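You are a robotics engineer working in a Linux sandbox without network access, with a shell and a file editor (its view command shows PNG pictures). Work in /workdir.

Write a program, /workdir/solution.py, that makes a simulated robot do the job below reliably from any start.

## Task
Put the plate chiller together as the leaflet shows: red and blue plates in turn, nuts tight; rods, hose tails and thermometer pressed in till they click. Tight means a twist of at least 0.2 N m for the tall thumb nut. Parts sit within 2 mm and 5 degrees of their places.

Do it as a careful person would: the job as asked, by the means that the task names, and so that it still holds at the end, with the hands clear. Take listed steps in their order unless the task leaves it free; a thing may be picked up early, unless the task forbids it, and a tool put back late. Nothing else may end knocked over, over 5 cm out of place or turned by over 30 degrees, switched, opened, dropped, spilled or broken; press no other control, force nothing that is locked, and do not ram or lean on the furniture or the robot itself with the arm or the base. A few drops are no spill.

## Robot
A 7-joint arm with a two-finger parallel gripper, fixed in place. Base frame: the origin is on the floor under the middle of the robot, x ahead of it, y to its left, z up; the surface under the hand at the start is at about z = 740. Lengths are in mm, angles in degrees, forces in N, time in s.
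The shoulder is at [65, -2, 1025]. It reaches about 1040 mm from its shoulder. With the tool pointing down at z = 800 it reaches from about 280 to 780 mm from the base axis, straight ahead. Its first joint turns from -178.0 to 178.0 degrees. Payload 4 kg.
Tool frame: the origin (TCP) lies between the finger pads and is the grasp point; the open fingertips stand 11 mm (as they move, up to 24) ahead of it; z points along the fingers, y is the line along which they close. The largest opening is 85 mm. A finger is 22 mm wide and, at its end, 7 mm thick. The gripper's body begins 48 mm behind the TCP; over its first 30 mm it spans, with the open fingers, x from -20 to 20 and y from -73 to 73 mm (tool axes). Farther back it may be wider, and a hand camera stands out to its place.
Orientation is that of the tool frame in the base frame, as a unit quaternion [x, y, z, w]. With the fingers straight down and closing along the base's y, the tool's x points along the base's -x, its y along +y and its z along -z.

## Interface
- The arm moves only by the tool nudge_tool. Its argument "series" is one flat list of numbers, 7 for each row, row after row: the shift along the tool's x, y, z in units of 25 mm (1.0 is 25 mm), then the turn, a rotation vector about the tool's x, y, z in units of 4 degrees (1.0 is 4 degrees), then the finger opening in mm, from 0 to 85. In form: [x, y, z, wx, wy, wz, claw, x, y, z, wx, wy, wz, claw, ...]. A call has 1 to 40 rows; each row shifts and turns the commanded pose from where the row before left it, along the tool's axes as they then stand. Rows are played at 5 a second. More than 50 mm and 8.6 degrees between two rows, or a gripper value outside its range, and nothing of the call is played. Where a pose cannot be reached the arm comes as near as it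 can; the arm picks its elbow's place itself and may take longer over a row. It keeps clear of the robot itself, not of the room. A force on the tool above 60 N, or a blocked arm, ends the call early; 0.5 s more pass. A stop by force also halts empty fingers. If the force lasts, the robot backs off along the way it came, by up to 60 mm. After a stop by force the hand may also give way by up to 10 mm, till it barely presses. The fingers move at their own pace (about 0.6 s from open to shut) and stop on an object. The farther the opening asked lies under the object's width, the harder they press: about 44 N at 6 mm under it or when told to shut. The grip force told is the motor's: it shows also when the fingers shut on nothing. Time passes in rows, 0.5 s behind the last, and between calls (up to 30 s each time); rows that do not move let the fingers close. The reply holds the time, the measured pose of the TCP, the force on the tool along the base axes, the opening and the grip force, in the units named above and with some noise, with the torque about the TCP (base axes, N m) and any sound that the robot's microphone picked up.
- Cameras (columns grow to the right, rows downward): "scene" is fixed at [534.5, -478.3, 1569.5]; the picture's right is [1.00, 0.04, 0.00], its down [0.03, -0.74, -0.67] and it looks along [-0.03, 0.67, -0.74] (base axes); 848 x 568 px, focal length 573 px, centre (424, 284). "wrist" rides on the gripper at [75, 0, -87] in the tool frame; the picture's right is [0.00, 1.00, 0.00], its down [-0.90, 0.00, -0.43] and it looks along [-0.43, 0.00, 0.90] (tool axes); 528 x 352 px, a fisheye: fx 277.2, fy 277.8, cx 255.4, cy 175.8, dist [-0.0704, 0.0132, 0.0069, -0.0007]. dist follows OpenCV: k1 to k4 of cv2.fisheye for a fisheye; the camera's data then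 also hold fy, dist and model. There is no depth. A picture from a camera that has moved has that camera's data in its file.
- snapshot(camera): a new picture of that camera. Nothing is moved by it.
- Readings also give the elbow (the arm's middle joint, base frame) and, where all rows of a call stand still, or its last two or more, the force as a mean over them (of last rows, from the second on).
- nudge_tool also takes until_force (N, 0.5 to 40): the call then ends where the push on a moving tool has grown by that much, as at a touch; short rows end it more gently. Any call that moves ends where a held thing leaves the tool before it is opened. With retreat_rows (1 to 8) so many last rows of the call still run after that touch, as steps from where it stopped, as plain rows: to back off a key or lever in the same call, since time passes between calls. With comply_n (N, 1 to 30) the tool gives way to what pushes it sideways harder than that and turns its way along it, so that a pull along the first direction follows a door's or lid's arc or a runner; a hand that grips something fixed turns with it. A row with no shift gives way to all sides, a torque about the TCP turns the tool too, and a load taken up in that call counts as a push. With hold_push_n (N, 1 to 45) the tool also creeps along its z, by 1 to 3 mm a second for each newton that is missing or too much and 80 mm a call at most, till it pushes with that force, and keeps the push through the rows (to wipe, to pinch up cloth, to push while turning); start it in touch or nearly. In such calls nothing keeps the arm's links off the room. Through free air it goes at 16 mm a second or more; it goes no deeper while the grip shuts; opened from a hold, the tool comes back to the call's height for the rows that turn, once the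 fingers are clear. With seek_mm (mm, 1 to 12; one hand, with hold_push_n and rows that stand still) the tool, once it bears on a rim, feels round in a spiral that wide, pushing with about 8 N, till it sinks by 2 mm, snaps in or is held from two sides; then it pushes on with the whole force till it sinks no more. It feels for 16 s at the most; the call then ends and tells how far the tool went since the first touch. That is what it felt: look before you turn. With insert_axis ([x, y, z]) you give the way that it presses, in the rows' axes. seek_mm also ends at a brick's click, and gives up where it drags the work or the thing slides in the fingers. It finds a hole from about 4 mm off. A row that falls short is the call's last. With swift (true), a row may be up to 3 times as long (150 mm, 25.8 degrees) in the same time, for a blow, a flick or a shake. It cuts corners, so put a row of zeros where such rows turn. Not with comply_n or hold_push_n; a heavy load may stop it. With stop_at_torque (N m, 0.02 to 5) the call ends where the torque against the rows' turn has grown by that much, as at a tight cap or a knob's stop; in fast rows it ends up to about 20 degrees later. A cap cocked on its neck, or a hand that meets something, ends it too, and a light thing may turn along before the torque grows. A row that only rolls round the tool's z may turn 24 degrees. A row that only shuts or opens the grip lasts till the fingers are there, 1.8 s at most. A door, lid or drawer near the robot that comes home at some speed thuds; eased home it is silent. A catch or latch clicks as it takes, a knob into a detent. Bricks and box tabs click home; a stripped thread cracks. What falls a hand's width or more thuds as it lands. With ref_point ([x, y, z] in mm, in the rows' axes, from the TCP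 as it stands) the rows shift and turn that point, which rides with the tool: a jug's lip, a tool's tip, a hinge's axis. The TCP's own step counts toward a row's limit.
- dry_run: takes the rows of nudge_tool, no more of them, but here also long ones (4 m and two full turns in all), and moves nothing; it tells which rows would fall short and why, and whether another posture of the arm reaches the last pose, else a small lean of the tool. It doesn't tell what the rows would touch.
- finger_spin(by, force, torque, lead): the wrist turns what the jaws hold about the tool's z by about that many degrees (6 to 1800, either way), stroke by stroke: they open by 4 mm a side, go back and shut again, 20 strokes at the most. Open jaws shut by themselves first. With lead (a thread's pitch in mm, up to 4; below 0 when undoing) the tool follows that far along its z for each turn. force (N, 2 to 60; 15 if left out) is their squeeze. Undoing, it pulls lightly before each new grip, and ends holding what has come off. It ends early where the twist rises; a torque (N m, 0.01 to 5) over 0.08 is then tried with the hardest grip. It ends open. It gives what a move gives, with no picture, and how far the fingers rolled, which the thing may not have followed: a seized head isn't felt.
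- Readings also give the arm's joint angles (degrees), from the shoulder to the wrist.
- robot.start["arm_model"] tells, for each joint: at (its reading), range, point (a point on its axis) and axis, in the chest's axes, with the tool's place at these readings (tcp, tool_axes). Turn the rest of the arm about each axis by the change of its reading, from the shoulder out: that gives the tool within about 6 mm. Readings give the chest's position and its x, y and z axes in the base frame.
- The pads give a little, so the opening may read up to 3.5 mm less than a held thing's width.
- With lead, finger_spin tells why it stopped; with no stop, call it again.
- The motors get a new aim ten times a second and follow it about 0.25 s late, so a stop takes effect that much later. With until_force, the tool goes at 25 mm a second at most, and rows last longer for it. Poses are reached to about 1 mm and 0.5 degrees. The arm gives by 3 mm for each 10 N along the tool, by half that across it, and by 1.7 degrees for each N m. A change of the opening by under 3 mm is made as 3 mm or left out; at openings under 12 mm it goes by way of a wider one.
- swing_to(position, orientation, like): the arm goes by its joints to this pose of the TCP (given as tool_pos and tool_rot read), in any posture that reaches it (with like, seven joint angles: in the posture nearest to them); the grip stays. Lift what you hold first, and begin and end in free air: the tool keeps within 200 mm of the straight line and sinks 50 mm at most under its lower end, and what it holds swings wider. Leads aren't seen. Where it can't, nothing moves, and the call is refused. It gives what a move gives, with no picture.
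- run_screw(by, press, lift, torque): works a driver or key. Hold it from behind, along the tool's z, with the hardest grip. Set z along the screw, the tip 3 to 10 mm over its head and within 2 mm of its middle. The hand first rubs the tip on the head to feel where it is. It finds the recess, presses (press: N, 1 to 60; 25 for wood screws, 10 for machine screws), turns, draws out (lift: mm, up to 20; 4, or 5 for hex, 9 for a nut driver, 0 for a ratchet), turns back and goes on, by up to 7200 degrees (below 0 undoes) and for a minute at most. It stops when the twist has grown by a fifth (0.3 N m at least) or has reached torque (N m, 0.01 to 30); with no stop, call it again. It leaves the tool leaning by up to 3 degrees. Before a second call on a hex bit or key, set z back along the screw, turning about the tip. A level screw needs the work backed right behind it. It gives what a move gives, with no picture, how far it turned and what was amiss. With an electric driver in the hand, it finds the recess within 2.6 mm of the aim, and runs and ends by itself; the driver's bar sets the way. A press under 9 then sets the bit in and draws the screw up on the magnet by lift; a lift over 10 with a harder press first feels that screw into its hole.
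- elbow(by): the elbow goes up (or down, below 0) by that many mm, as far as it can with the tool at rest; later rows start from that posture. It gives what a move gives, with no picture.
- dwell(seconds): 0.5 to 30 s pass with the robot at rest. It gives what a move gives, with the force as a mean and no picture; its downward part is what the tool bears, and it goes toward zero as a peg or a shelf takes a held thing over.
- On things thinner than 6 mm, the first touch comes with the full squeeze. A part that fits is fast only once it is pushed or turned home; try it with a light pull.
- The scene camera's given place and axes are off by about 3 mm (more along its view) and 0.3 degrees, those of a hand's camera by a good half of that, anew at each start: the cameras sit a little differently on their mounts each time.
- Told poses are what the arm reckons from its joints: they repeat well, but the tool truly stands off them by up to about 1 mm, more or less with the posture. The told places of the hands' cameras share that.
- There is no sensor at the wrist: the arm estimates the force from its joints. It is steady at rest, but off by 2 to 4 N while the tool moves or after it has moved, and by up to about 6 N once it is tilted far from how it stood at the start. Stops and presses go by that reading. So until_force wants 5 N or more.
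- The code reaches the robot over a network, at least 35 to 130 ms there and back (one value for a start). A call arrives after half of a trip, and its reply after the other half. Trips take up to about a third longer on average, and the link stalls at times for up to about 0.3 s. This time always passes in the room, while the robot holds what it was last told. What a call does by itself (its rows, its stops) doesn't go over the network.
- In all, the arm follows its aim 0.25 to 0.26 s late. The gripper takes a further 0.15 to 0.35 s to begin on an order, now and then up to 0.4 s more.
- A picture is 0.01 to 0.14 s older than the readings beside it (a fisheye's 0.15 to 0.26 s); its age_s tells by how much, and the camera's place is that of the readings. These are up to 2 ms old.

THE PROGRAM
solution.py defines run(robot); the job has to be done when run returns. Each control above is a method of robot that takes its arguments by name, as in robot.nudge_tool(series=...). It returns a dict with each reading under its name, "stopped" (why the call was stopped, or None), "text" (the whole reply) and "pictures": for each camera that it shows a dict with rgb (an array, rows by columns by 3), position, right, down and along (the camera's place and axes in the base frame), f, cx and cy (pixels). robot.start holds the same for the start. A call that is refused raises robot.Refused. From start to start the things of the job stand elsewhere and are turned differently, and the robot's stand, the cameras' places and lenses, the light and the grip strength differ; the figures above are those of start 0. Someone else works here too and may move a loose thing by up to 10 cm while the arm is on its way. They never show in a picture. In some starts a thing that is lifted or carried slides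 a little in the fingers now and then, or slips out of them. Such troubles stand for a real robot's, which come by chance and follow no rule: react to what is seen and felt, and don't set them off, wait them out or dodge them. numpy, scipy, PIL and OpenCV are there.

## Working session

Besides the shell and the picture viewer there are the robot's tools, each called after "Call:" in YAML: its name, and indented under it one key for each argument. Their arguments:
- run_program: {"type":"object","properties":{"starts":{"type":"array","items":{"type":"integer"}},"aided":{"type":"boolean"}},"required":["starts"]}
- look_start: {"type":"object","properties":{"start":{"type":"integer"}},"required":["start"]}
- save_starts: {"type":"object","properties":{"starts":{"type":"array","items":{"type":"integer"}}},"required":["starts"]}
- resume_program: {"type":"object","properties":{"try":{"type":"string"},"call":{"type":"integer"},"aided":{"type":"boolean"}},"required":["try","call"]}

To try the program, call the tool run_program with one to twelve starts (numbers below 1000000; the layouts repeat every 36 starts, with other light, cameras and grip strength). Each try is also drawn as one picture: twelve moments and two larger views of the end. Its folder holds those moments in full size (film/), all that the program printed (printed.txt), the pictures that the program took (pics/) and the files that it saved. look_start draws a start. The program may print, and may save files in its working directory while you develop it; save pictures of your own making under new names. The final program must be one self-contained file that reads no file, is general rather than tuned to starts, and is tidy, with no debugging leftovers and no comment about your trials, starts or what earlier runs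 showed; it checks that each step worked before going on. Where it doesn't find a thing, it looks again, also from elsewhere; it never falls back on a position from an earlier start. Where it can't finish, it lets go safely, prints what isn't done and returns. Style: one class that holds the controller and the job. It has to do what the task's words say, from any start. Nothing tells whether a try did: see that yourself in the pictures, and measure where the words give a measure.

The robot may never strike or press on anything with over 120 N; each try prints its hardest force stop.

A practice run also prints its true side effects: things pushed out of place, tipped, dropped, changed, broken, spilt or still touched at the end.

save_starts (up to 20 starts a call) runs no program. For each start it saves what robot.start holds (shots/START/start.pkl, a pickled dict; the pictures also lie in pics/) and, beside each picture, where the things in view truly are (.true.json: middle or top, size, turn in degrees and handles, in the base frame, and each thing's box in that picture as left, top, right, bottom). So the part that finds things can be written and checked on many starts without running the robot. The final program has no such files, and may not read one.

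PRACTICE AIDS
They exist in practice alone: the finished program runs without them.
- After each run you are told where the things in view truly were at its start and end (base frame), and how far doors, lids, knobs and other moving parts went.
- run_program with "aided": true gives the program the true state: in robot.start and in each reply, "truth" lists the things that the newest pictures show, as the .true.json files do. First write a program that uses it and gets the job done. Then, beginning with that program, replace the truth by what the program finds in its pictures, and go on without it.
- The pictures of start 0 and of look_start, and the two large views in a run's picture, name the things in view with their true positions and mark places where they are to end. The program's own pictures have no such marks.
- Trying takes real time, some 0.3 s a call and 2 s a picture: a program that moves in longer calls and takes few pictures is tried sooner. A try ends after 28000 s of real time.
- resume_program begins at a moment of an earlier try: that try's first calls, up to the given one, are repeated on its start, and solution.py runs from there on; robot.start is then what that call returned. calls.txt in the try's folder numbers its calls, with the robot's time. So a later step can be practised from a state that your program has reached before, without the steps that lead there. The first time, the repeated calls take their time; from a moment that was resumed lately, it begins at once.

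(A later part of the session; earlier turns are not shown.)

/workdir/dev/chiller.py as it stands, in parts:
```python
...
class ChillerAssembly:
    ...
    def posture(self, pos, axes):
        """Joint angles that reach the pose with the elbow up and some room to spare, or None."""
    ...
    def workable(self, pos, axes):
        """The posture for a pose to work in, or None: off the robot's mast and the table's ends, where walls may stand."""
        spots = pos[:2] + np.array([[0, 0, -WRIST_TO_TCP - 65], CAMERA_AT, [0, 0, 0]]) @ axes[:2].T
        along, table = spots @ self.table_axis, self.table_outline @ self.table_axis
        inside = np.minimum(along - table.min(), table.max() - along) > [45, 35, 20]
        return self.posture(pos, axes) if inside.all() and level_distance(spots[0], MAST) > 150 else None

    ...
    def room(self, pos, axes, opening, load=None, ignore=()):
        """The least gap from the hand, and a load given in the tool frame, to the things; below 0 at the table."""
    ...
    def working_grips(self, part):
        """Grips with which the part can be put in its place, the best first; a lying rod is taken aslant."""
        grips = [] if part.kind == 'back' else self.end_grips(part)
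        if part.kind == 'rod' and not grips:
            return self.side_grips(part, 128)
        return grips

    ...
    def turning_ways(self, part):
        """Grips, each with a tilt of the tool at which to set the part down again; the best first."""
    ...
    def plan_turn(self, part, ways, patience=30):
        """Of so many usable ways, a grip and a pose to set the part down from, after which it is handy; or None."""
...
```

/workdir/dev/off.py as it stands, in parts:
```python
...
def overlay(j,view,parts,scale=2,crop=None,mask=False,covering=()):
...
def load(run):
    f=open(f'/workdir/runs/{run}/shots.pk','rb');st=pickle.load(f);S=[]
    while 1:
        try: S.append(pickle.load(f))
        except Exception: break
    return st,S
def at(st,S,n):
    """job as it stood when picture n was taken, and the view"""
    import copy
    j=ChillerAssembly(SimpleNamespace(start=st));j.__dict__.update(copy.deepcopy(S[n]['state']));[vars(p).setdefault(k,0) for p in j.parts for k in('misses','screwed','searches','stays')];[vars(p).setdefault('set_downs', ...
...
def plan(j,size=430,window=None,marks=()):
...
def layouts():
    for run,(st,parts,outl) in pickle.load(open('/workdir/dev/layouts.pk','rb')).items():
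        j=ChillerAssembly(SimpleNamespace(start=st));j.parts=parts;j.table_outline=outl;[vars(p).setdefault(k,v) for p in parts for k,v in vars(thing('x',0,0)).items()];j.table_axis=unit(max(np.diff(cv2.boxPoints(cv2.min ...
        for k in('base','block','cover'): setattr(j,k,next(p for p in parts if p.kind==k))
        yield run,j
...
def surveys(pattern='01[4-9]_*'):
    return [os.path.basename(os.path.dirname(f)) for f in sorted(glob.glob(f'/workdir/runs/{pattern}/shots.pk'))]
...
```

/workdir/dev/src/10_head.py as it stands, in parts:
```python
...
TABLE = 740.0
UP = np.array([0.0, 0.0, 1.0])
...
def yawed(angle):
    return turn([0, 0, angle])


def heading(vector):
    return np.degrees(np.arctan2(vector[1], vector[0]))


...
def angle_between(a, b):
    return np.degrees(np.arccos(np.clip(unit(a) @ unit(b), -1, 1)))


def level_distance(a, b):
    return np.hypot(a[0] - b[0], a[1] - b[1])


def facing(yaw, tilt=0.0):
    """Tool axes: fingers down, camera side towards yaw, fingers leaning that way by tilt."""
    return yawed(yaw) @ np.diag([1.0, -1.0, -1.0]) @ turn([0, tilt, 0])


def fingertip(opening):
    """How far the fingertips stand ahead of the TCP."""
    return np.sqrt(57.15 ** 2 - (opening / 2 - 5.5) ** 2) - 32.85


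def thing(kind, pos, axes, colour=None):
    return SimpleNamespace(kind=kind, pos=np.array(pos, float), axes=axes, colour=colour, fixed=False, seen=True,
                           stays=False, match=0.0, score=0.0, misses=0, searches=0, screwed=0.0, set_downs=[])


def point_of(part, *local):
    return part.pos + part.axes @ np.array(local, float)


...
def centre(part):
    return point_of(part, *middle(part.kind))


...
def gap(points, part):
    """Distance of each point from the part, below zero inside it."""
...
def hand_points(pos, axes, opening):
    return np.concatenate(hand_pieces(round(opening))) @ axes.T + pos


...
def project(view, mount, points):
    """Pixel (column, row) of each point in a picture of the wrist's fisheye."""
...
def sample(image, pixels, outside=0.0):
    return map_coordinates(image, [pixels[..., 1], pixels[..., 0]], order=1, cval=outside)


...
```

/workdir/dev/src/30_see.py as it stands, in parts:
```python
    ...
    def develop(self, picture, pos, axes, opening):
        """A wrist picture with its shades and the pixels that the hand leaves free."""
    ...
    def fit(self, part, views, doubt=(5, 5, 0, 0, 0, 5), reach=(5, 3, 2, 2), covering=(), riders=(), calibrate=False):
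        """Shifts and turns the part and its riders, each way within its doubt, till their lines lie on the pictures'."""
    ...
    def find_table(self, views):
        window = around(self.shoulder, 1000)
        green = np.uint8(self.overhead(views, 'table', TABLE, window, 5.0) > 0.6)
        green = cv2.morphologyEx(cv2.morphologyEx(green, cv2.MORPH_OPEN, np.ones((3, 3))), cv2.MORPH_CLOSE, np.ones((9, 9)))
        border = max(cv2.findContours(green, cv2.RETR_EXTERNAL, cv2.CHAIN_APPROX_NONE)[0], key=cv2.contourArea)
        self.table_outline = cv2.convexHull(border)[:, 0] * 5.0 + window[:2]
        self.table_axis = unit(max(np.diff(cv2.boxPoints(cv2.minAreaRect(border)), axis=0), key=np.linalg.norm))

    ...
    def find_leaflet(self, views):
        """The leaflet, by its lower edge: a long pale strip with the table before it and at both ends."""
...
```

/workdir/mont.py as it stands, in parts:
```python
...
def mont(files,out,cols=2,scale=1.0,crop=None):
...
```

View /workdir/runs/026_start157/film.png

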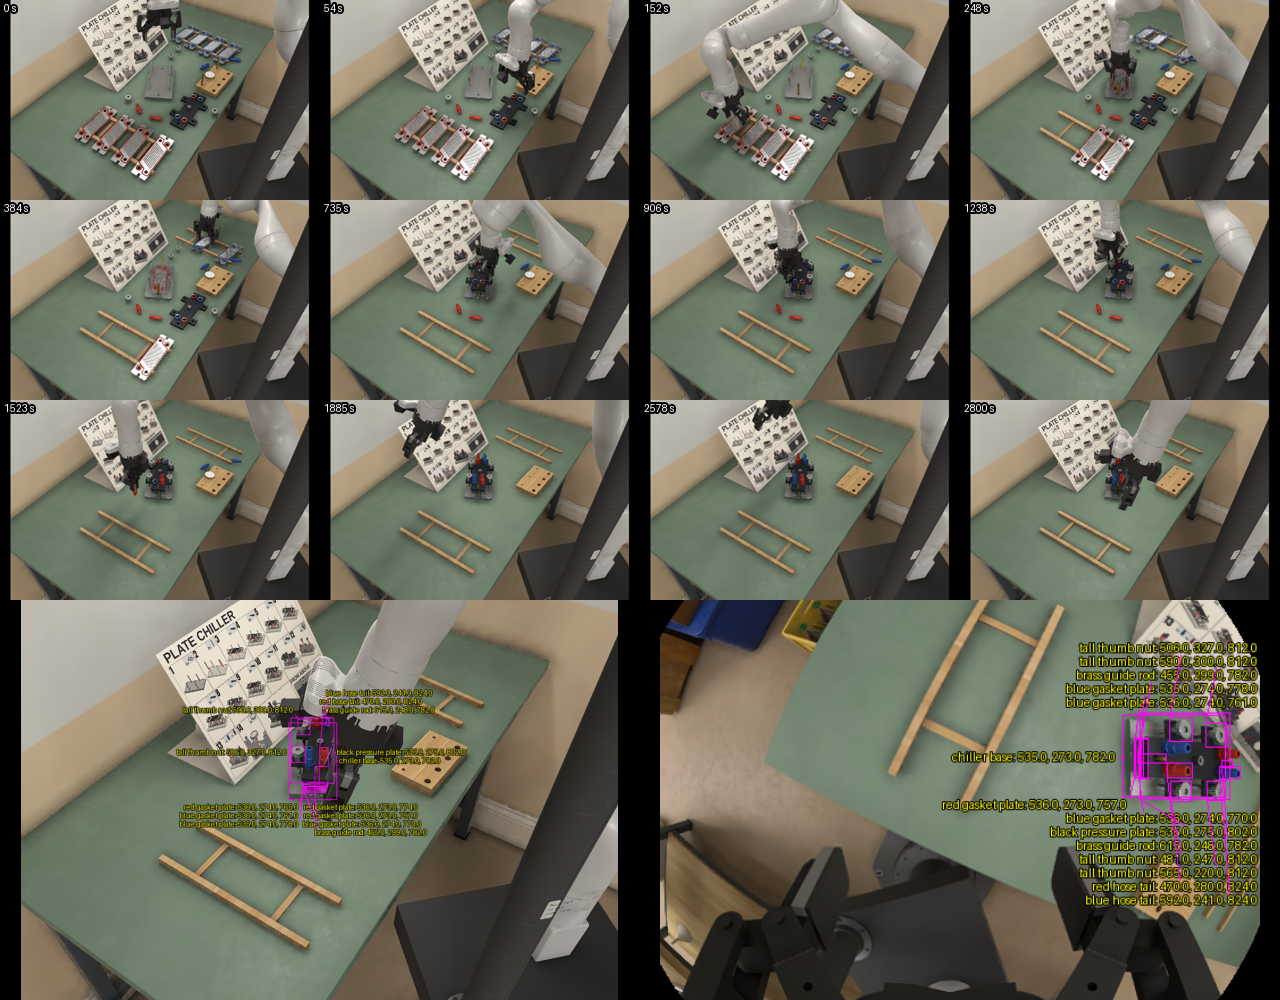

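```bash
cd /workdir; ls runs/026_start157/pics | grep png | sed -n '95,135p' | tr '\n' ' '; echo; head -3 runs/026_start157/calls.txt | cut -c1-250; grep -n -i "left the tool\|thud" runs/026_start157/calls.txt | cut -c1-300; cat runs/026_start157/pics/$(ls runs/026_start157/pics | grep json | sed -n 100p); cat mont.py
```

```text
1389_wrist.png 1392_wrist.png 1395_wrist.png 1398_wrist.png 1401_wrist.png 1404_wrist.png 1407_wrist.png 1410_wrist.png 1417_wrist.png 1420_wrist.png 1423_wrist.png 1426_wrist.png 1429_wrist.png 142_wrist.png 1432_wrist.png 1435_wrist.png 1438_wrist.png 1441_wrist.png 1448_wrist.png 1451_wrist.png 1454_wrist.png 1457_wrist.png 1460_wrist.png 1463_wrist.png 1467_wrist.png 1470_wrist.png 1473_wrist.png 1476_wrist.png 1479_wrist.png 1482_wrist.png 1488_wrist.png 1493_wrist.png 1498_wrist.png 149_wrist.png 1501_wrist.png 1504_wrist.png 1507_wrist.png 1510_wrist.png 1513_wrist.png 1516_wrist.png 1521_wrist.png 
1 7.8 s swing_to
2 9.2 s nudge_tool
3 10.4 s dwell
{"position": [455.1, 63.7, 1149.2], "right": [0.1527, -0.9883, 0.0037], "down": [-0.9796, -0.1509, 0.1326], "along": [-0.1305, -0.0238, -0.9911], "f": 277.2, "cx": 255.4, "cy": 175.8, "fy": 277.8, "dist": [-0.0704, 0.0132, 0.0069, -0.0007], "model": "fisheye", "age_s": 0.185}import sys,cv2,numpy as np
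def mont(files,out,cols=2,scale=1.0,crop=None):
    ims=[]
    for f in files:
        im=cv2.imread(f) if isinstance(f,str) else f
        if crop: im=im[crop[1]:crop[3],crop[0]:crop[2]]
        im=cv2.resize(im,None,fx=scale,fy=scale,interpolation=cv2.INTER_CUBIC if scale>=1 else cv2.INTER_AREA)
        if isinstance(f,str): cv2.putText(im,f.split('/')[-1],(3,12),0,0.4,(255,0,255),1)
        ims.append(im)
    h=max(i.shape[0] for i in ims);w=max(i.shape[1] for i in ims)
    rows=(len(ims)+cols-1)//cols
    W=np.zeros((rows*h,cols*w,3),np.uint8)
    for k,i in enumerate(ims): W[k//cols*h:k//cols*h+i.shape[0],k%cols*w:k%cols*w+i.shape[1]]=i
    cv2.imwrite(out,W)
if __name__=='__main__':
    mont(sys.argv[4:],sys.argv[1],int(sys.argv[2]),float(sys.argv[3]))
```

```bash
cd /workdir; ls runs/026_start157/pics | grep png | sed 's/_wrist.png//' | sort -n | awk '$1>1180 && $1<1420' | tr '\n' ' '; echo; awk '$2>1690 && $2<1900' runs/026_start157/calls.txt | tr '\n' ';' | sed 's/nudge_tool/n/g; s/ s / /g' | cut -c1-2500
```

```text
1183 1186 1190 1193 1198 1202 1205 1208 1213 1216 1219 1228 1233 1238 1241 1244 1248 1251 1254 1257 1261 1264 1269 1272 1275 1278 1281 1284 1288 1291 1294 1297 1303 1308 1313 1316 1320 1323 1328 1331 1334 1340 1345 1350 1355 1358 1363 1367 1370 1373 1376 1379 1382 1386 1389 1392 1395 1398 1401 1404 1407 1410 1417 
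1050 1692.9 n;1051 1695.3 n;1052 1696.1 n;1053 1697.6 n;1054 1698.8 n;1055 1700.8 n;1056 1703.6 swing_to;1057 1710.1 n;1058 1711.7 n;1059 1712.8 dwell;1060 1713.0 snapshot;1061 1713.9 n;1062 1715.9 n;1063 1717.6 n;1064 1718.6 n;1065 1720.3 n;1066 1722.8 swing_to;1067 1726.2 n;1068 1727.4 dwell;1069 1727.5 snapshot;1070 1729.1 n;1071 1730.0 n;1072 1731.8 n;1073 1733.2 n;1074 1734.1 n;1075 1736.0 n;1076 1737.2 n;1077 1738.0 n;1078 1739.5 n;1079 1740.3 n;1080 1742.1 n;1081 1746.7 n;1082 1747.5 n;1083 1752.3 n;1084 1754.0 n;1085 1755.2 dwell;1086 1755.3 snapshot;1087 1756.2 n;1088 1757.7 n;1089 1759.6 n;1090 1760.7 n;1091 1762.3 n;1092 1763.1 n;1093 1768.6 n;1094 1769.7 dwell;1095 1769.9 snapshot;1096 1778.2 n;1097 1779.3 dwell;1098 1779.5 snapshot;1099 1788.7 n;1100 1790.6 swing_to;1101 1795.4 n;1102 1796.5 dwell;1103 1796.7 snapshot;1104 1799.4 n;1105 1800.5 dwell;1106 1800.7 snapshot;1107 1803.5 n;1108 1804.7 dwell;1109 1804.8 snapshot;1110 1807.5 n;1111 1808.9 dwell;1112 1809.0 snapshot;1113 1811.7 n;1114 1812.9 dwell;1115 1813.0 snapshot;1116 1815.3 n;1117 1816.5 dwell;1118 1816.6 snapshot;1119 1818.9 n;1120 1820.1 dwell;1121 1820.2 snapshot;1122 1849.6 n;1123 1853.1 n;1124 1854.2 dwell;1125 1854.4 snapshot;1126 1862.7 n;1127 1864.1 dwell;1128 1864.2 snapshot;1129 1874.0 n;1130 1876.0 swing_to;1131 1881.2 n;1132 1882.4 dwell;1133 1882.6 snapshot;1134 1885.3 n;1135 1886.4 dwell;1136 1886.6 snapshot;1137 1889.2 n;1138 1890.4 dwell;1139 1890.5 snapshot;1140 1893.2 n;1141 1894.4 dwell;1142 1894.5 snapshot;1143 1895.4 n;1144 1897.7 swing_to;
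```

```bash
cd /workdir; cat > /tmp/pics.py <<'E'
import sys,glob,os
sys.path.insert(0,'/workdir')
from mont import mont
def table(run):
    P=sorted(glob.glob(f'/workdir/runs/{run}/pics/*_wrist.png'),key=lambda f:int(os.path.basename(f).split('_')[0]))
    C=[l.split() for l in open(f'/workdir/runs/{run}/calls.txt') if 'snapshot' in l]
    P=P[len(P)-len(C):]
    return {int(c[0]):p for c,p in zip(C,P)}
if __name__=='__main__':
    T=table(sys.argv[1]);a,b=int(sys.argv[2]),int(sys.argv[3])
    F=[(c,p) for c,p in T.items() if a<=c<=b];print([(c,os.path.basename(p)) for c,p in F])
    mont([p for c,p in F],'/workdir/v/a.png',3)
E
python3 /tmp/pics.py 026_start157 1069 1121
```

```text
[(1069, '1133_wrist.png'), (1086, '1150_wrist.png'), (1095, '1159_wrist.png'), (1098, '1162_wrist.png'), (1103, '1168_wrist.png'), (1106, '1171_wrist.png'), (1109, '1174_wrist.png'), (1112, '1177_wrist.png'), (1115, '1180_wrist.png'), (1118, '1183_wrist.png'), (1121, '1186_wrist.png')]
```

View /workdir/v/a.png

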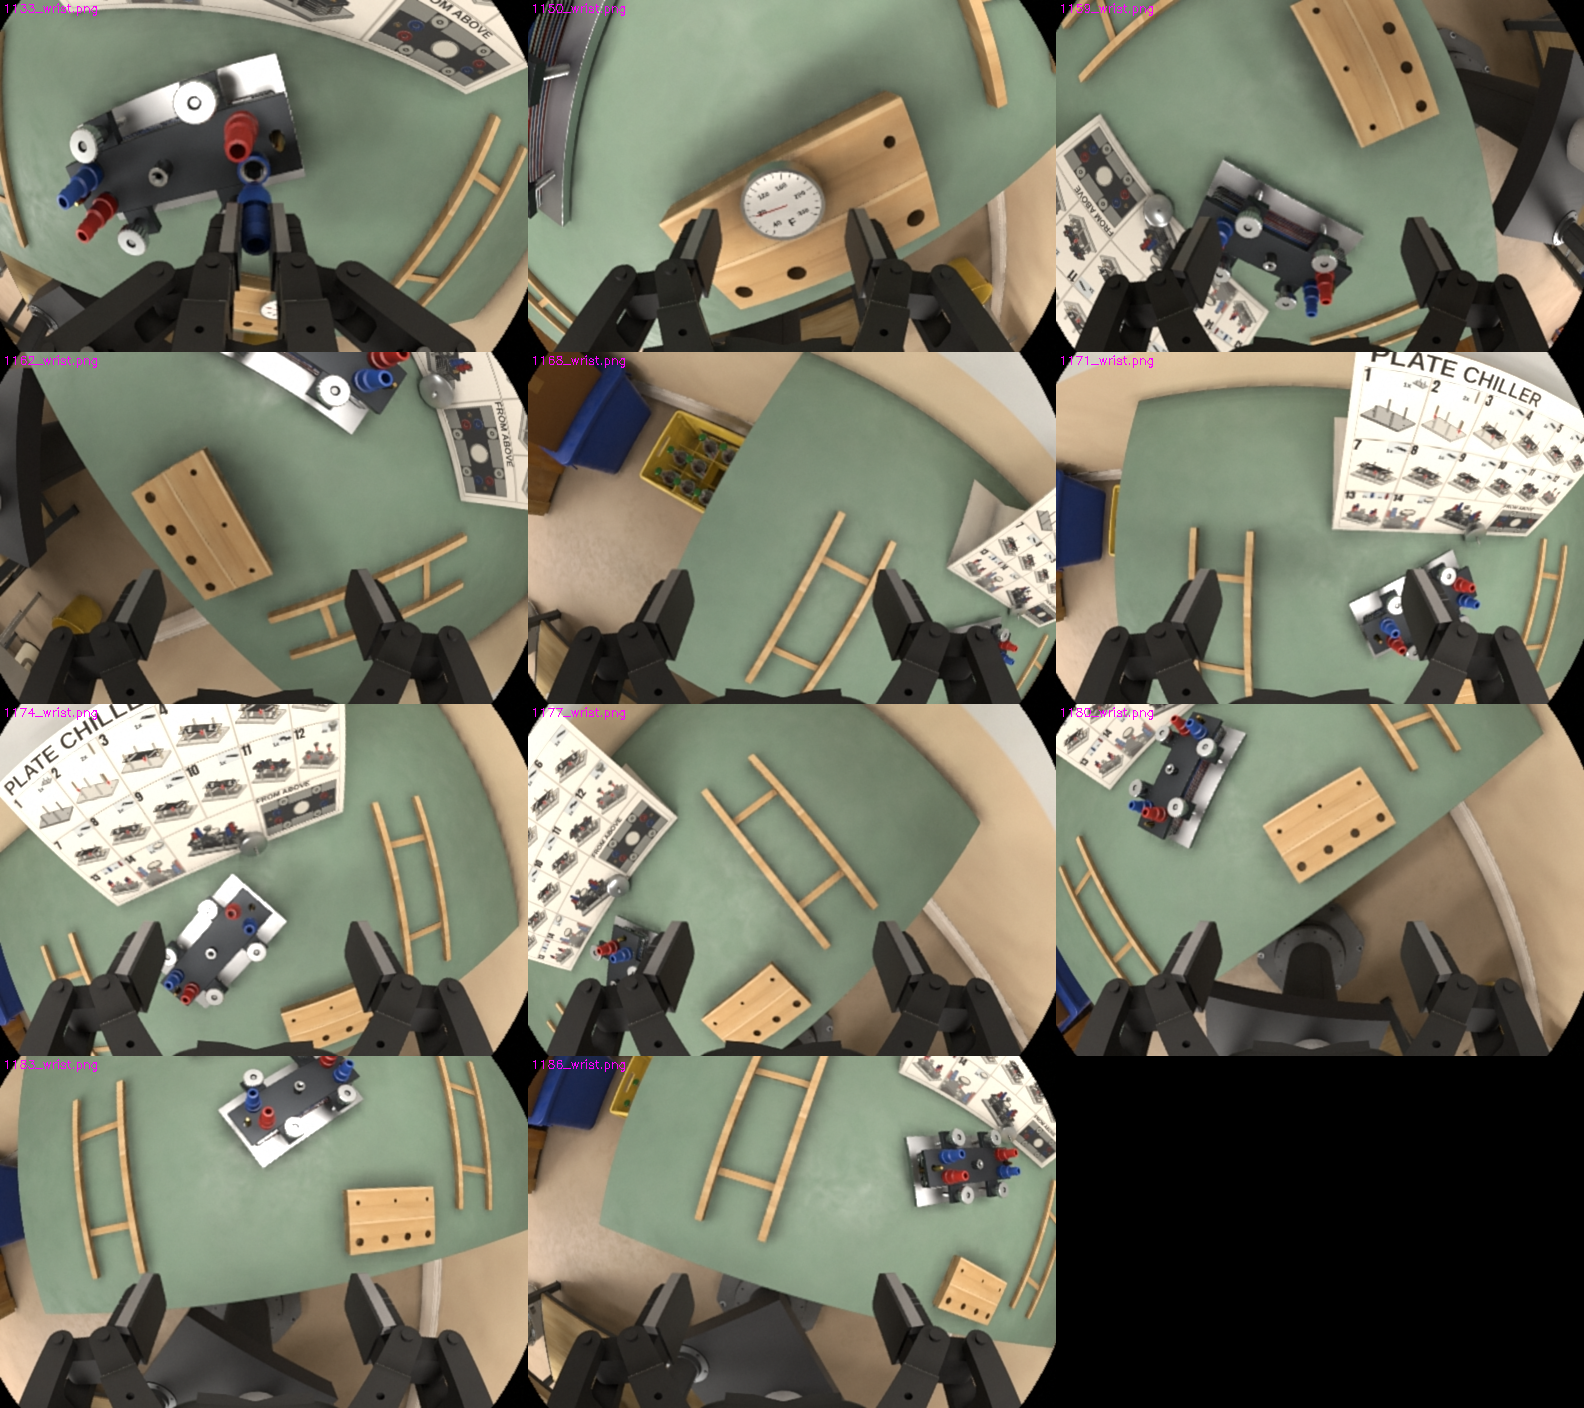

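```bash
cd /workdir; python3 - <<'E'
import sys; sys.path.insert(0,'/workdir')
from mont import mont
import glob
F=[]
for r in ('152','154'):
    f=sorted(glob.glob(f'runs/026_start{r}/film/*'));print(f)
    P=sorted(glob.glob(f'runs/026_start{r}/pics/*_wrist.png'),key=lambda f:int(f.split('/')[-1].split('_')[0]))
    F+=P[-3:]
mont(F,'v/a.png',3)
E
cd dev; python3 - <<'E'
from off import *
print([r for r,j in layouts()])
print(surveys('0*'))
E
```

```text
['runs/026_start152/film/00_0s.png', 'runs/026_start152/film/01_36s.png', 'runs/026_start152/film/02_94s.png', 'runs/026_start152/film/03_136s.png', 'runs/026_start152/film/04_200s.png', 'runs/026_start152/film/05_292s.png', 'runs/026_start152/film/06_451s.png', 'runs/026_start152/film/07_623s.png', 'runs/026_start152/film/08_770s.png', 'runs/026_start152/film/09_912s.png', 'runs/026_start152/film/10_1162s.png', 'runs/026_start152/film/11_1342s.png']
['runs/026_start154/film/00_0s.png', 'runs/026_start154/film/01_41s.png', 'runs/026_start154/film/02_96s.png', 'runs/026_start154/film/03_158s.png', 'runs/026_start154/film/04_222s.png', 'runs/026_start154/film/05_308s.png', 'runs/026_start154/film/06_427s.png', 'runs/026_start154/film/07_585s.png', 'runs/026_start154/film/08_762s.png', 'runs/026_start154/film/09_954s.png', 'runs/026_start154/film/10_1131s.png', 'runs/026_start154/film/11_1317s.png']
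['012_start0', '012_start1', '012_start2', '012_start5', '012_start9', '012_start13', '012_start15', '012_start21', '012_start23', '012_start29', '012_start31']
['014_start0', '014_start13', '014_start2', '014_start21', '015_start12', '015_start14', '015_start16', '015_start17', '015_start18', '015_start19', '015_start22', '015_start24', '015_start3', '015_start6', '015_start7', '015_start8', '016_start10', '016_start18', '016_start25', '016_start26', '016_start27', '016_start28', '016_start3', '016_start30', '016_start32', '016_start33', '016_start34', '016_start6', '017_start36', '017_start37', '017_start39', '017_start40', '017_start41', '017_start42', '017_start43', '017_start45', '017_start46', '017_start49', '017_start54', '017_start57', '018_start47', '018_start51', '018_start56', '018_start59', '018_start65', '018_start66', '018_start67', '018_start71', '018_start78', '018_start85', '018_start90', '018_start93', '019_start100', '019_start101', '019_start102', '019_start103', '019_start104', '019_start105', '019_start106', '019_start107', '019_start108', '019_start109', '019_start110', '019_start111', '020_start0', '020_start1', '020_start10', '020_start11', '020_start2', '020_start3', '020_start4', '020_start5', '020_start6', '020_start7', '020_start8', '020_start9', '021_start1', '021_start10', '021_start11', '021_start2', '021_start4', '021_start5', '021_start6', '021_start7', '021_start8', '021_start9', '022_start124', '022_start125', '022_start126', '022_start127', '022_start128', '022_start129', '022_start130', '022_start131', '022_start132', '022_start133', '022_start134', '022_start135', '023_start0', '023_start12', '023_start15', '023_start18', '023_start21', '023_start26', '023_start29', '023_start3', '023_start32', '023_start35', '023_start6', '023_start9',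 '024_start0', '024_start12', '024_start15', '024_start21', '024_start26', '024_start29', '024_start3', '024_start9', '025_start18', '025_start21', '025_start26', '025_start35', '025_start5', '025_start9']
```

View /workdir/v/a.png

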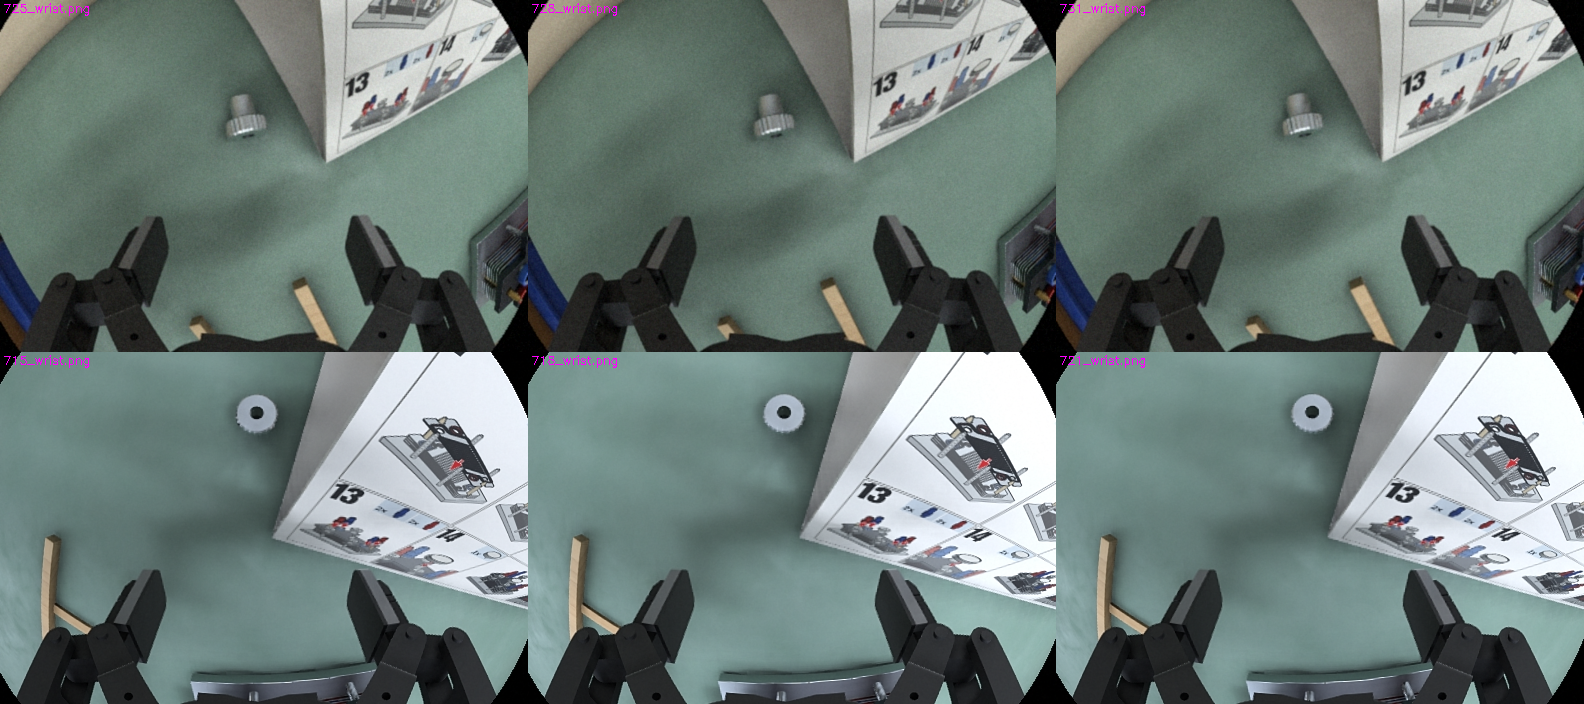

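```bash
cd /workdir/dev; nproc; cat > mklay.py <<'E'
from off import *
out={}
for run in surveys('0*')[::-1]:
    k=int(run.split('start')[1])%36
    if k in out: continue
    try: st,S=load(run)
    except Exception as e: continue
    for s in S:
        p=s['state']['parts']
        if s['state']['base'] is not None and any(q.kind=='rack' for q in p) and sum(q.kind in('nut','tail','rod','plate','thermometer') for q in p)==19:
            st={a:b for a,b in st.items() if a!='pictures'}
            out[k]=(run,st,s['state']);break
print(sorted(out),len(out))
pickle.dump(out,open('lay36.pk','wb'))
E
python3 mklay.py
cat >> off.py <<'E'
def lay(k,L={}):
    if not L: L.update(pickle.load(open('/workdir/dev/lay36.pk','rb')))
    run,st,state=L[k]
    j,_=at(st,[dict(state=state)],0);j.held=None
    [vars(p).setdefault(a,b) for p in j.parts for a,b in vars(thing('x',0,0)).items()]
    return j
E
cat > _t.py <<'E'
from off import *
from multiprocessing import Pool
def one(k):
    try: j=lay(k)
    except KeyError: return k,'none'
    j.parts=[p for p in j.parts if p.kind not in('plate','cover','rod')]
    lf=j.parts[0];out=[]
    for p in [p for p in j.parts if p.kind in('nut','tail')]:
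        d=level_distance(p.pos,j.shoulder)
        if j.working_grips(p): continue
        pl=j.plan_turn(p,j.turning_ways(p))
        if pl is None or d>740: out.append('%s %s d%.0f leaf %.0f %s'%(p.kind,p.pos[:2].round(),d,gap(centre(p),lf),'OK lean %.0f'%angle_between(pl[0].axes[:,2],-UP) if pl else 'NONE'))
    return k,out
for r in Pool(4).imap(one,range(36)): print(*r)
E
time python3 _t.py
```

```text
2
[0, 1, 2, 3, 4, 5, 6, 7, 8, 9, 10, 11, 12, 13, 14, 15, 16, 17, 18, 19, 20, 21, 22, 23, 24, 25, 26, 27, 28, 29, 30, 31, 32, 33, 34, 35] 36
0 []
1 []
2 []
3 ['nut [920.   7.] d860 leaf 263 OK lean 30']
4 []
5 []
6 []
7 []
8 []
9 ['nut [878. 182.] d838 leaf 169 OK lean 30']
10 ['nut [479. 779.] d885 leaf 55 NONE']
11 []
12 ['nut [838. 263.] d821 leaf 154 OK lean 30']
13 []
14 []
15 []
16 []
17 []
18 []
19 []
20 []
21 []
22 []
23 []
24 []
25 []
26 []
27 []
28 ['nut [809. 378.] d839 leaf 170 OK lean 30']
29 []
30 []
31 []
32 []
33 []
34 ['nut [382. 749.] d815 leaf 122 OK lean 30']
35 []
real	3m7.734s
user	6m5.249s
sys	0m0.142s
```

```bash
cd /workdir/dev; grep -n "nut\|!!" ../runs/017_start46/log.txt | grep -v twist | sed -n '1,40p' | cut -c1-190; cat ../runs/017_start46/printed.txt | head; cat > _t.py <<'E'
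from off import *
j=lay(10);j.parts=[p for p in j.parts if p.kind not in('plate','cover','rod')]
p=max((p for p in j.parts if p.kind=='nut'),key=lambda p:level_distance(p.pos,j.shoulder));lf=j.parts[0]
print('sh',j.shoulder,'leaf',lf.pos,heading(lf.axes[:,0]),'nut local',(p.pos-lf.pos)@yawed(heading(lf.axes[:,0])),'az',heading(p.pos-j.shoulder))
print('table',j.table_axis,(j.table_outline@j.table_axis).min(),(j.table_outline@j.table_axis).max(),p.pos[:2]@j.table_axis)
for lean in (30,40,45,50,55,60):
  for yaw in range(0,130,10):
    axes=facing(yaw,lean);pos=point_of(p,0,0,22)-axes[:,2]*(fingertip(25)-8)
    w=j.workable(pos,axes);po=j.posture(pos,axes)
    if po is not None: print(lean,yaw,w is not None,po.round(),'room %.1f'%j.room(pos,axes,35,ignore=[p]))
cv2.imwrite('/workdir/v/a.png',plan(j,700))
E
python3 _t.py
```

```text
32:      thumb nut [671.5 332.8 740. ] y0.0 t0.0 m0.62
33:      thumb nut [520.7 430.1 740. ] y0.0 t0.0 m0.61
34:      thumb nut [598.1 431.7 740. ] y0.0 t0.0 m0.59
35:      thumb nut [482.  781.4 740. ] y0.0 t0.0 m0.52
237: 458.6  install ('nut', None)
238: 458.6    take thumb nut [520.7 430.1 740. ] y0.0 t0.0 m0.61 lean 0 open 42 cost 0.6
242: 468.3     confirm: #43 True thumb nut [519.9 428.7 740. ] y0.0 t0.0 m0.47
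251: 485.7    lies_right: True d[ 0.3 -0.2  0.8] thumb nut [452.9 543.7 806.1] y-26.0 t0.0 m0.48
265: 611.9  install ('nut', None)
266: 611.9    take thumb nut [598.1 431.7 740. ] y0.0 t0.0 m0.59 lean 0 open 42 cost 0.1
270: 621.1     confirm: #47 True thumb nut [597.5 429.6 740. ] y0.0 t0.0 m0.46
280: 640.7    lies_right: True d[ 0.3 -0.   0.8] thumb nut [337.7 506.8 806.1] y-25.9 t0.0 m0.46
297: 846.1   !! tighten a thumb nut does not get tight [337.4 507.  839.1] [  94.3   75.1   91.5   75.4  -76.    95.4 -142.8]
317:1106.0   !! tighten a thumb nut does not get tight [336.5 506.8 840. ] [  94.7   75.3   92.1   75.8  -76.2   95.4 -142.1]
326:1132.4    !! sight_chiller the base is not to be seen [295.6 593.3 972.6] [ 61.   52.2 -23.1  41.1  18.1  89.1 -18.3]
Trying again: a thumb nut does not get tight.
Trying again: a thumb nut does not get tight.
Stopped: the base is not to be seen. Not done: thumb nuts, hose tails, thermometer
sh [  60.    -0.1 1024.9] leaf [598.5 558.3 740. ] -44.58685761781893 nut local [-240.4   73.3    0. ] az 61.75198678455359
table [ 0.7 -0.7] -600.9700430452823 685.9642766892911 -212.51432864610535
30 60 True [62. 79.  0. 22.  1. 49. -3.] room -9.2
30 70 True [60. 80.  0. 20. -7. 51. 13.] room -9.4
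40 30 True [ 71.  80.   0.  27.  35.  47. -59.] room -9.5
40 40 True [ 68.  75.   0.  39.  32.  35. -50.] room -9.3
40 50 True [ 65.  72.   0.  45.  23.  26. -33.] room -9.5
40 60 True [62. 71.  0. 47.  4. 22. -5.] room -9.2
40 70 True [ 59.  72.   0.  46. -17.  24.  24.] room -9.4
40 80 True [ 56.  74.   0.  41. -30.  31.  45.] room -9.5
40 90 True [ 54.  78.   0.  32. -35.  42.  57.] room -9.4
45 30 True [ 72.  77.   0.  36.  47.  40. -71.] room -9.4
45 40 True [ 69.  73.   0.  46.  48.  28. -66.] room -9.5
45 50 True [ 66.  71.   0.  52.  41.  17. -51.] room -9.4
45 60 True [ 62.  70.   0.  54.   9.  11. -10.] room -9.5
45 70 True [ 59.  70.   0.  53. -34.  14.  41.] room -9.4
45 80 True [ 56.  72.   0.  49. -47.  24.  62.] room -9.5
45 90 True [ 53.  76.   0.  40. -48.  35.  70.] room -9.4
45 100 True [ 50.  82.   0.  24. -45.  50.  72.] room -9.4
50 20 True [ 75.  84.   0.  23.  53.  52. -81.] room -9.0
50 30 True [ 73.  77.   0.  42.  60.  37. -85.] room -9.5
50 40 True [ 70.  73.   0.  52.  69.  24. -87.] room -9.5
50 50 True [ 66.  70.   0.  58.  78.  13. -88.] room -9.2
50 60 True [ 62.  69.   0.  60.  83.   2. -85.] room -9.3
50 70 True [ 59.  70.   0.  59. -81.   9.  88.] room -9.4
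50 80 True [ 55.  72.   0.  55. -72.  20.  87.] room -9.4
50 90 True [ 52.  75.   0.  46. -63.  32.  86.] room -9.4
50 100 True [ 49.  81.   0.  32. -55.  46.  83.] room -9.5
55 20 True [ 76.  84.   0.  29.  63.  50. -92.] room -9.5
55 30 True [  74.   77.    0.   46.   75.   36. -100.] room -9.5
55 40 True [ 71.  73.   0.  57. -89. -25.  70.] room -9.5
55 50 True [ 67.  71.   0.  63. -63. -15.  52.] room -9.4
55 60 True [ 63.  70.   0.  65. -12. -10.  10.] room -9.5
55 70 True [ 58.  70.   0.  64.  49. -13. -42.] room -9.5
55 80 True [ 54.  72.   0.  59.  82. -21. -66.] room -9.5
55 90 True [ 51.  75.   0.  51. -80.  32. 103.] room -9.5
55 100 True [ 48.  81.   0.  36. -66.  45.  95.] room -9.5
60 20 True [  77.   85.    0.   32.   72.   50. -101.] room -8.6
60 30 True [  75.   78.    0.   49.   87.   38. -113.] room -9.2
60 40 True [ 71.  74.   0.  60. -72. -28.  52.] room -9.5
60 50 True [ 67.  72.   0.  66. -43. -22.  32.] room -9.2
60 60 True [ 63.  71.   0.  68.  -7. -19.   5.] room -9.4
60 70 True [ 58.  71.   0.  67.  31. -21. -23.] room -9.2
60 80 True [ 54.  73.   0.  62.  63. -26. -46.] room -9.4
60 90 True [ 50.  76.   0.  54.  86. -34. -62.] room -9.4
60 100 True [ 47.  82.   0.  39. -77.  45. 105.] room -9.5
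```

```bash
cd /workdir/dev; cat >> off.py <<'E'
import json
def clean_views(run,j,lo=0,hi=99999,opening=85):
    """views from the pictures of a run without logging"""
    P=sorted(glob.glob(f'/workdir/runs/{run}/pics/*_wrist.png'),key=lambda f:int(os.path.basename(f).split('_')[0]));V=[]
    for f in P:
        n=int(os.path.basename(f).split('_')[0])
        if lo<=n<=hi:
            c=json.load(open(f[:-4]+'.json'));c['rgb']=cv2.imread(f)[...,::-1].copy()
            lens=np.array([c['right'],c['down'],c['along']]).T
            axes=lens@np.array([[0,1,0],[-.9026,0,-.4305],[-.4305,0,.9026]]);axes=Rotation.from_matrix(axes).as_matrix()
            v=j.develop(c,np.array(c['position'])-axes@[75,0,-87],axes,opening);v.rgb=c['rgb'];v.n=n;V.append(v)
    return V
E
cat > _t.py <<'E'
from off import *
j=lay(13);V=clean_views('026_start157',j,1,60);print([v.n for v in V])
j.mount=np.zeros(6);j.table_colour=None
j.find_table(V[:7]);lf=j.find_leaflet(V[:7]);cover=j.cover;j.parts=[lf,thing('foot',lf.pos,yawed(heading(lf.axes[:,0]))),cover]
print(j.fit(cover,V[7:10],reach=(8,6,4,3,2,2),calibrate=True),j.mount,lf.pos,heading(lf.axes[:,0]))
pickle.dump((j.mount,j.table_outline,j.parts),open('/tmp/s157.pk','wb'))
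W=clean_views('026_start157',j,1155,1420)
c=point_of(lf,100,0,10)
W=sorted([v for v in W if sample(v.free,project(v,j.mount,c[None]))[0]],key=lambda v:np.linalg.norm(v.eye-c))
print([(v.n,round(np.linalg.norm(v.eye-c))) for v in W])
mont([overlay(j,v,[lf],4,(c,(400,400))) for v in W[:12]],'/workdir/v/a.png',4)
E
python3 _t.py
```

```text
[5, 9, 13, 16, 20, 23, 27, 31, 35, 39, 47, 58]
0.7188641882188929 [ 0.8 -0.2  0.1 -0.  -0.   0. ] [667.9 317.3 740. ] -43.85603206334204
[(1291, 304), (1297, 327), (1190, 365), (1417, 365), (1303, 367), (1264, 375), (1162, 375), (1389, 375), (1261, 400), (1386, 400), (1159, 400), (1193, 409), (1420, 409), (1308, 409), (1228, 426), (1340, 427), (1398, 443), (1174, 444), (1275, 444), (1244, 445), (1370, 445), (1320, 463), (1205, 463), (1208, 469), (1323, 469), (1241, 502), (1367, 502), (1401, 507), (1278, 507), (1177, 508), (1395, 551), (1272, 551), (1171, 552), (1248, 558), (1373, 559), (1331, 563), (1216, 563), (1257, 609), (1316, 610), (1202, 610), (1382, 610), (1410, 650), (1186, 650), (1288, 650), (1238, 680), (1363, 680), (1334, 694), (1219, 694), (1392, 747), (1168, 747), (1269, 747)]
```

View /workdir/v/a.png

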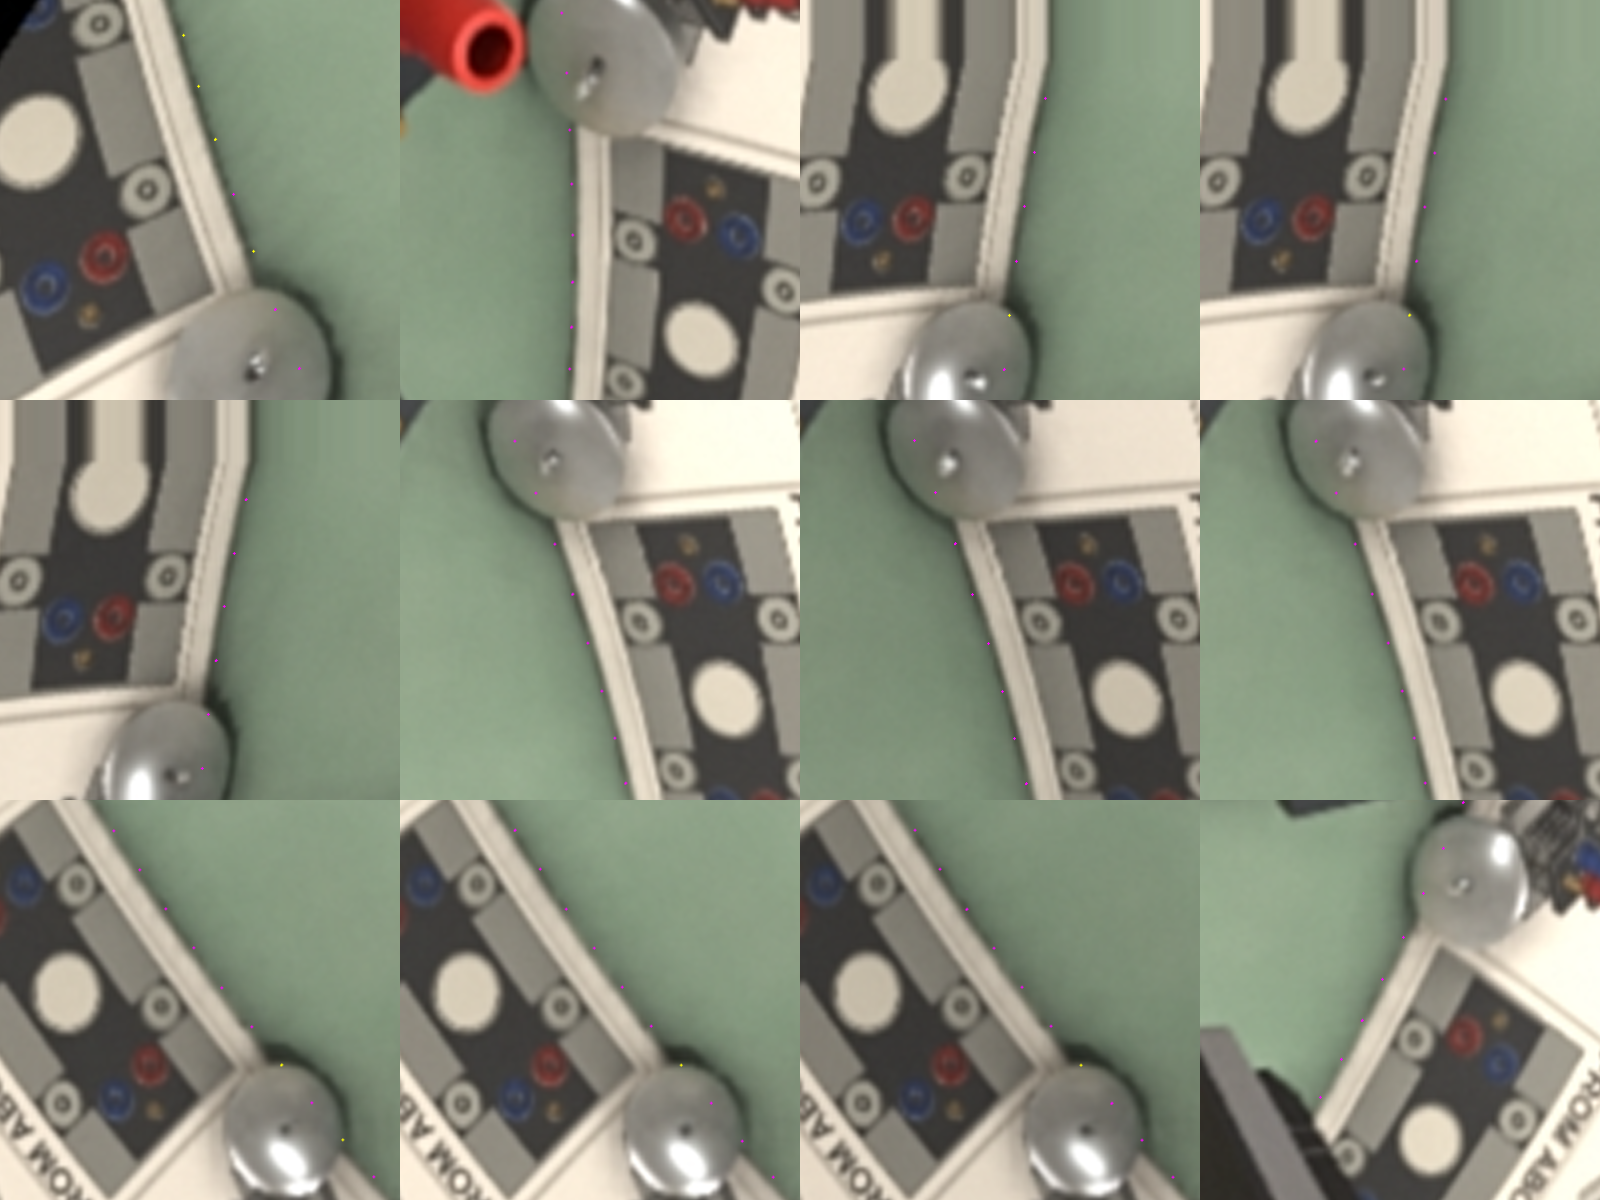

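```bash
cd /workdir/dev; cat > _t.py <<'E'
from off import *
j=lay(10);j.parts=[p for p in j.parts if p.kind not in('plate','cover','rod')]
p=max((p for p in j.parts if p.kind=='nut'),key=lambda p:level_distance(p.pos,j.shoulder));lf=j.parts[0]
R=[]
for lean,yaw,roll in product(range(30,76,5),range(-10,90,10),range(-90,91,15)):
    axes=facing(yaw,lean)@yawed(roll)
    for depth in (8,4):
        pos=point_of(p,0,0,22)-axes[:,2]*(fingertip(25)-depth)
        po=j.workable(pos,axes)
        if po is None: continue
        g=min(gap(hand_points(pos-b*axes[:,2],axes,32),lf).min() for b in (0,20,45,70))
        low=hand_points(pos,axes,32)[:,2].min()-TABLE
        if low>1.2 and g>0: R.append((round(g,1),lean,yaw,roll,depth,round(np.degrees(np.arcsin(axes[2,1]))),round(low,1),po.round()))
R.sort(key=lambda r:-r[0])
for lim in (1,12,25,35,50):
    print('tilt<',lim)
    for r in [r for r in R if abs(r[5])<=lim and r[1]<=60][:5]: print(*r)
    for r in [r for r in R if abs(r[5])<=lim and r[1]>60][:2]: print(*r)
E
python3 _t.py
```

```text
tilt< 1
0.2 60 20 0 4 0 10.7 [  78.   84.    0.   33.   72.   50. -102.]
1.5 70 20 0 4 0 3.5 [  79.   87.    0.   35.   88.   54. -116.]
1.0 65 20 0 4 0 10.6 [  78.   85.    0.   35.   81.   52. -110.]
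tilt< 12
0.5 55 20 15 4 -12 6.4 [  76.   83.    0.   30.   63.   50. -107.]
0.2 50 20 15 4 -11 7.0 [ 75.  83.   0.  25.  53.  52. -97.]
0.2 60 20 0 4 0 10.7 [  78.   84.    0.   33.   72.   50. -102.]
1.5 70 20 0 4 0 3.5 [  79.   87.    0.   35.   88.   54. -116.]
1.0 65 20 0 4 0 10.6 [  78.   85.    0.   35.   81.   52. -110.]
tilt< 25
3.5 55 20 30 4 -24 2.7 [  76.   83.    0.   30.   63.   50. -122.]
3.3 50 20 30 4 -23 3.6 [  75.   83.    0.   25.   53.   52. -112.]
0.6 60 20 15 4 -13 5.9 [  78.   84.    0.   33.   72.   50. -117.]
0.5 55 20 15 4 -12 6.4 [  76.   83.    0.   30.   63.   50. -107.]
0.4 60 20 -15 4 13 5.9 [ 78.  84.   0.  33.  72.  50. -87.]
1.5 70 20 0 4 0 3.5 [  79.   87.    0.   35.   88.   54. -116.]
1.0 65 20 0 4 0 10.6 [  78.   85.    0.   35.   81.   52. -110.]
tilt< 35
8.9 50 20 45 4 -33 1.3 [  75.   83.    0.   25.   53.   52. -127.]
6.2 35 40 -90 4 35 5.9 [67. 77.  0. 29. 22. 44. 51.]
6.2 35 40 90 4 -35 5.9 [  67.   77.    0.   29.   22.   44. -129.]
6.0 40 30 60 4 -34 2.9 [  71.   79.    0.   28.   35.   46. -120.]
5.3 35 40 75 4 -34 4.7 [  67.   77.    0.   29.   22.   44. -114.]
4.4 65 20 30 4 -27 1.4 [  78.   85.    0.   35.   81.   52. -140.]
1.5 70 20 0 4 0 3.5 [  79.   87.    0.   35.   88.   54. -116.]
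tilt< 50
14.5 50 20 -90 4 50 2.0 [75. 83.  0. 25. 53. 52.  8.]
13.0 45 30 75 4 -43 1.7 [  72.   77.    0.   37.   47.   40. -147.]
12.8 40 30 75 4 -38 3.1 [  71.   79.    0.   28.   35.   46. -135.]
12.7 45 30 -90 4 45 3.2 [72. 77.  0. 37. 47. 40. 18.]
12.4 50 30 -90 4 50 2.0 [73. 76.  0. 43. 61. 37.  4.]
4.4 65 20 30 4 -27 1.4 [  78.   85.    0.   35.   81.   52. -140.]
1.5 70 20 0 4 0 3.5 [  79.   87.    0.   35.   88.   54. -116.]
```

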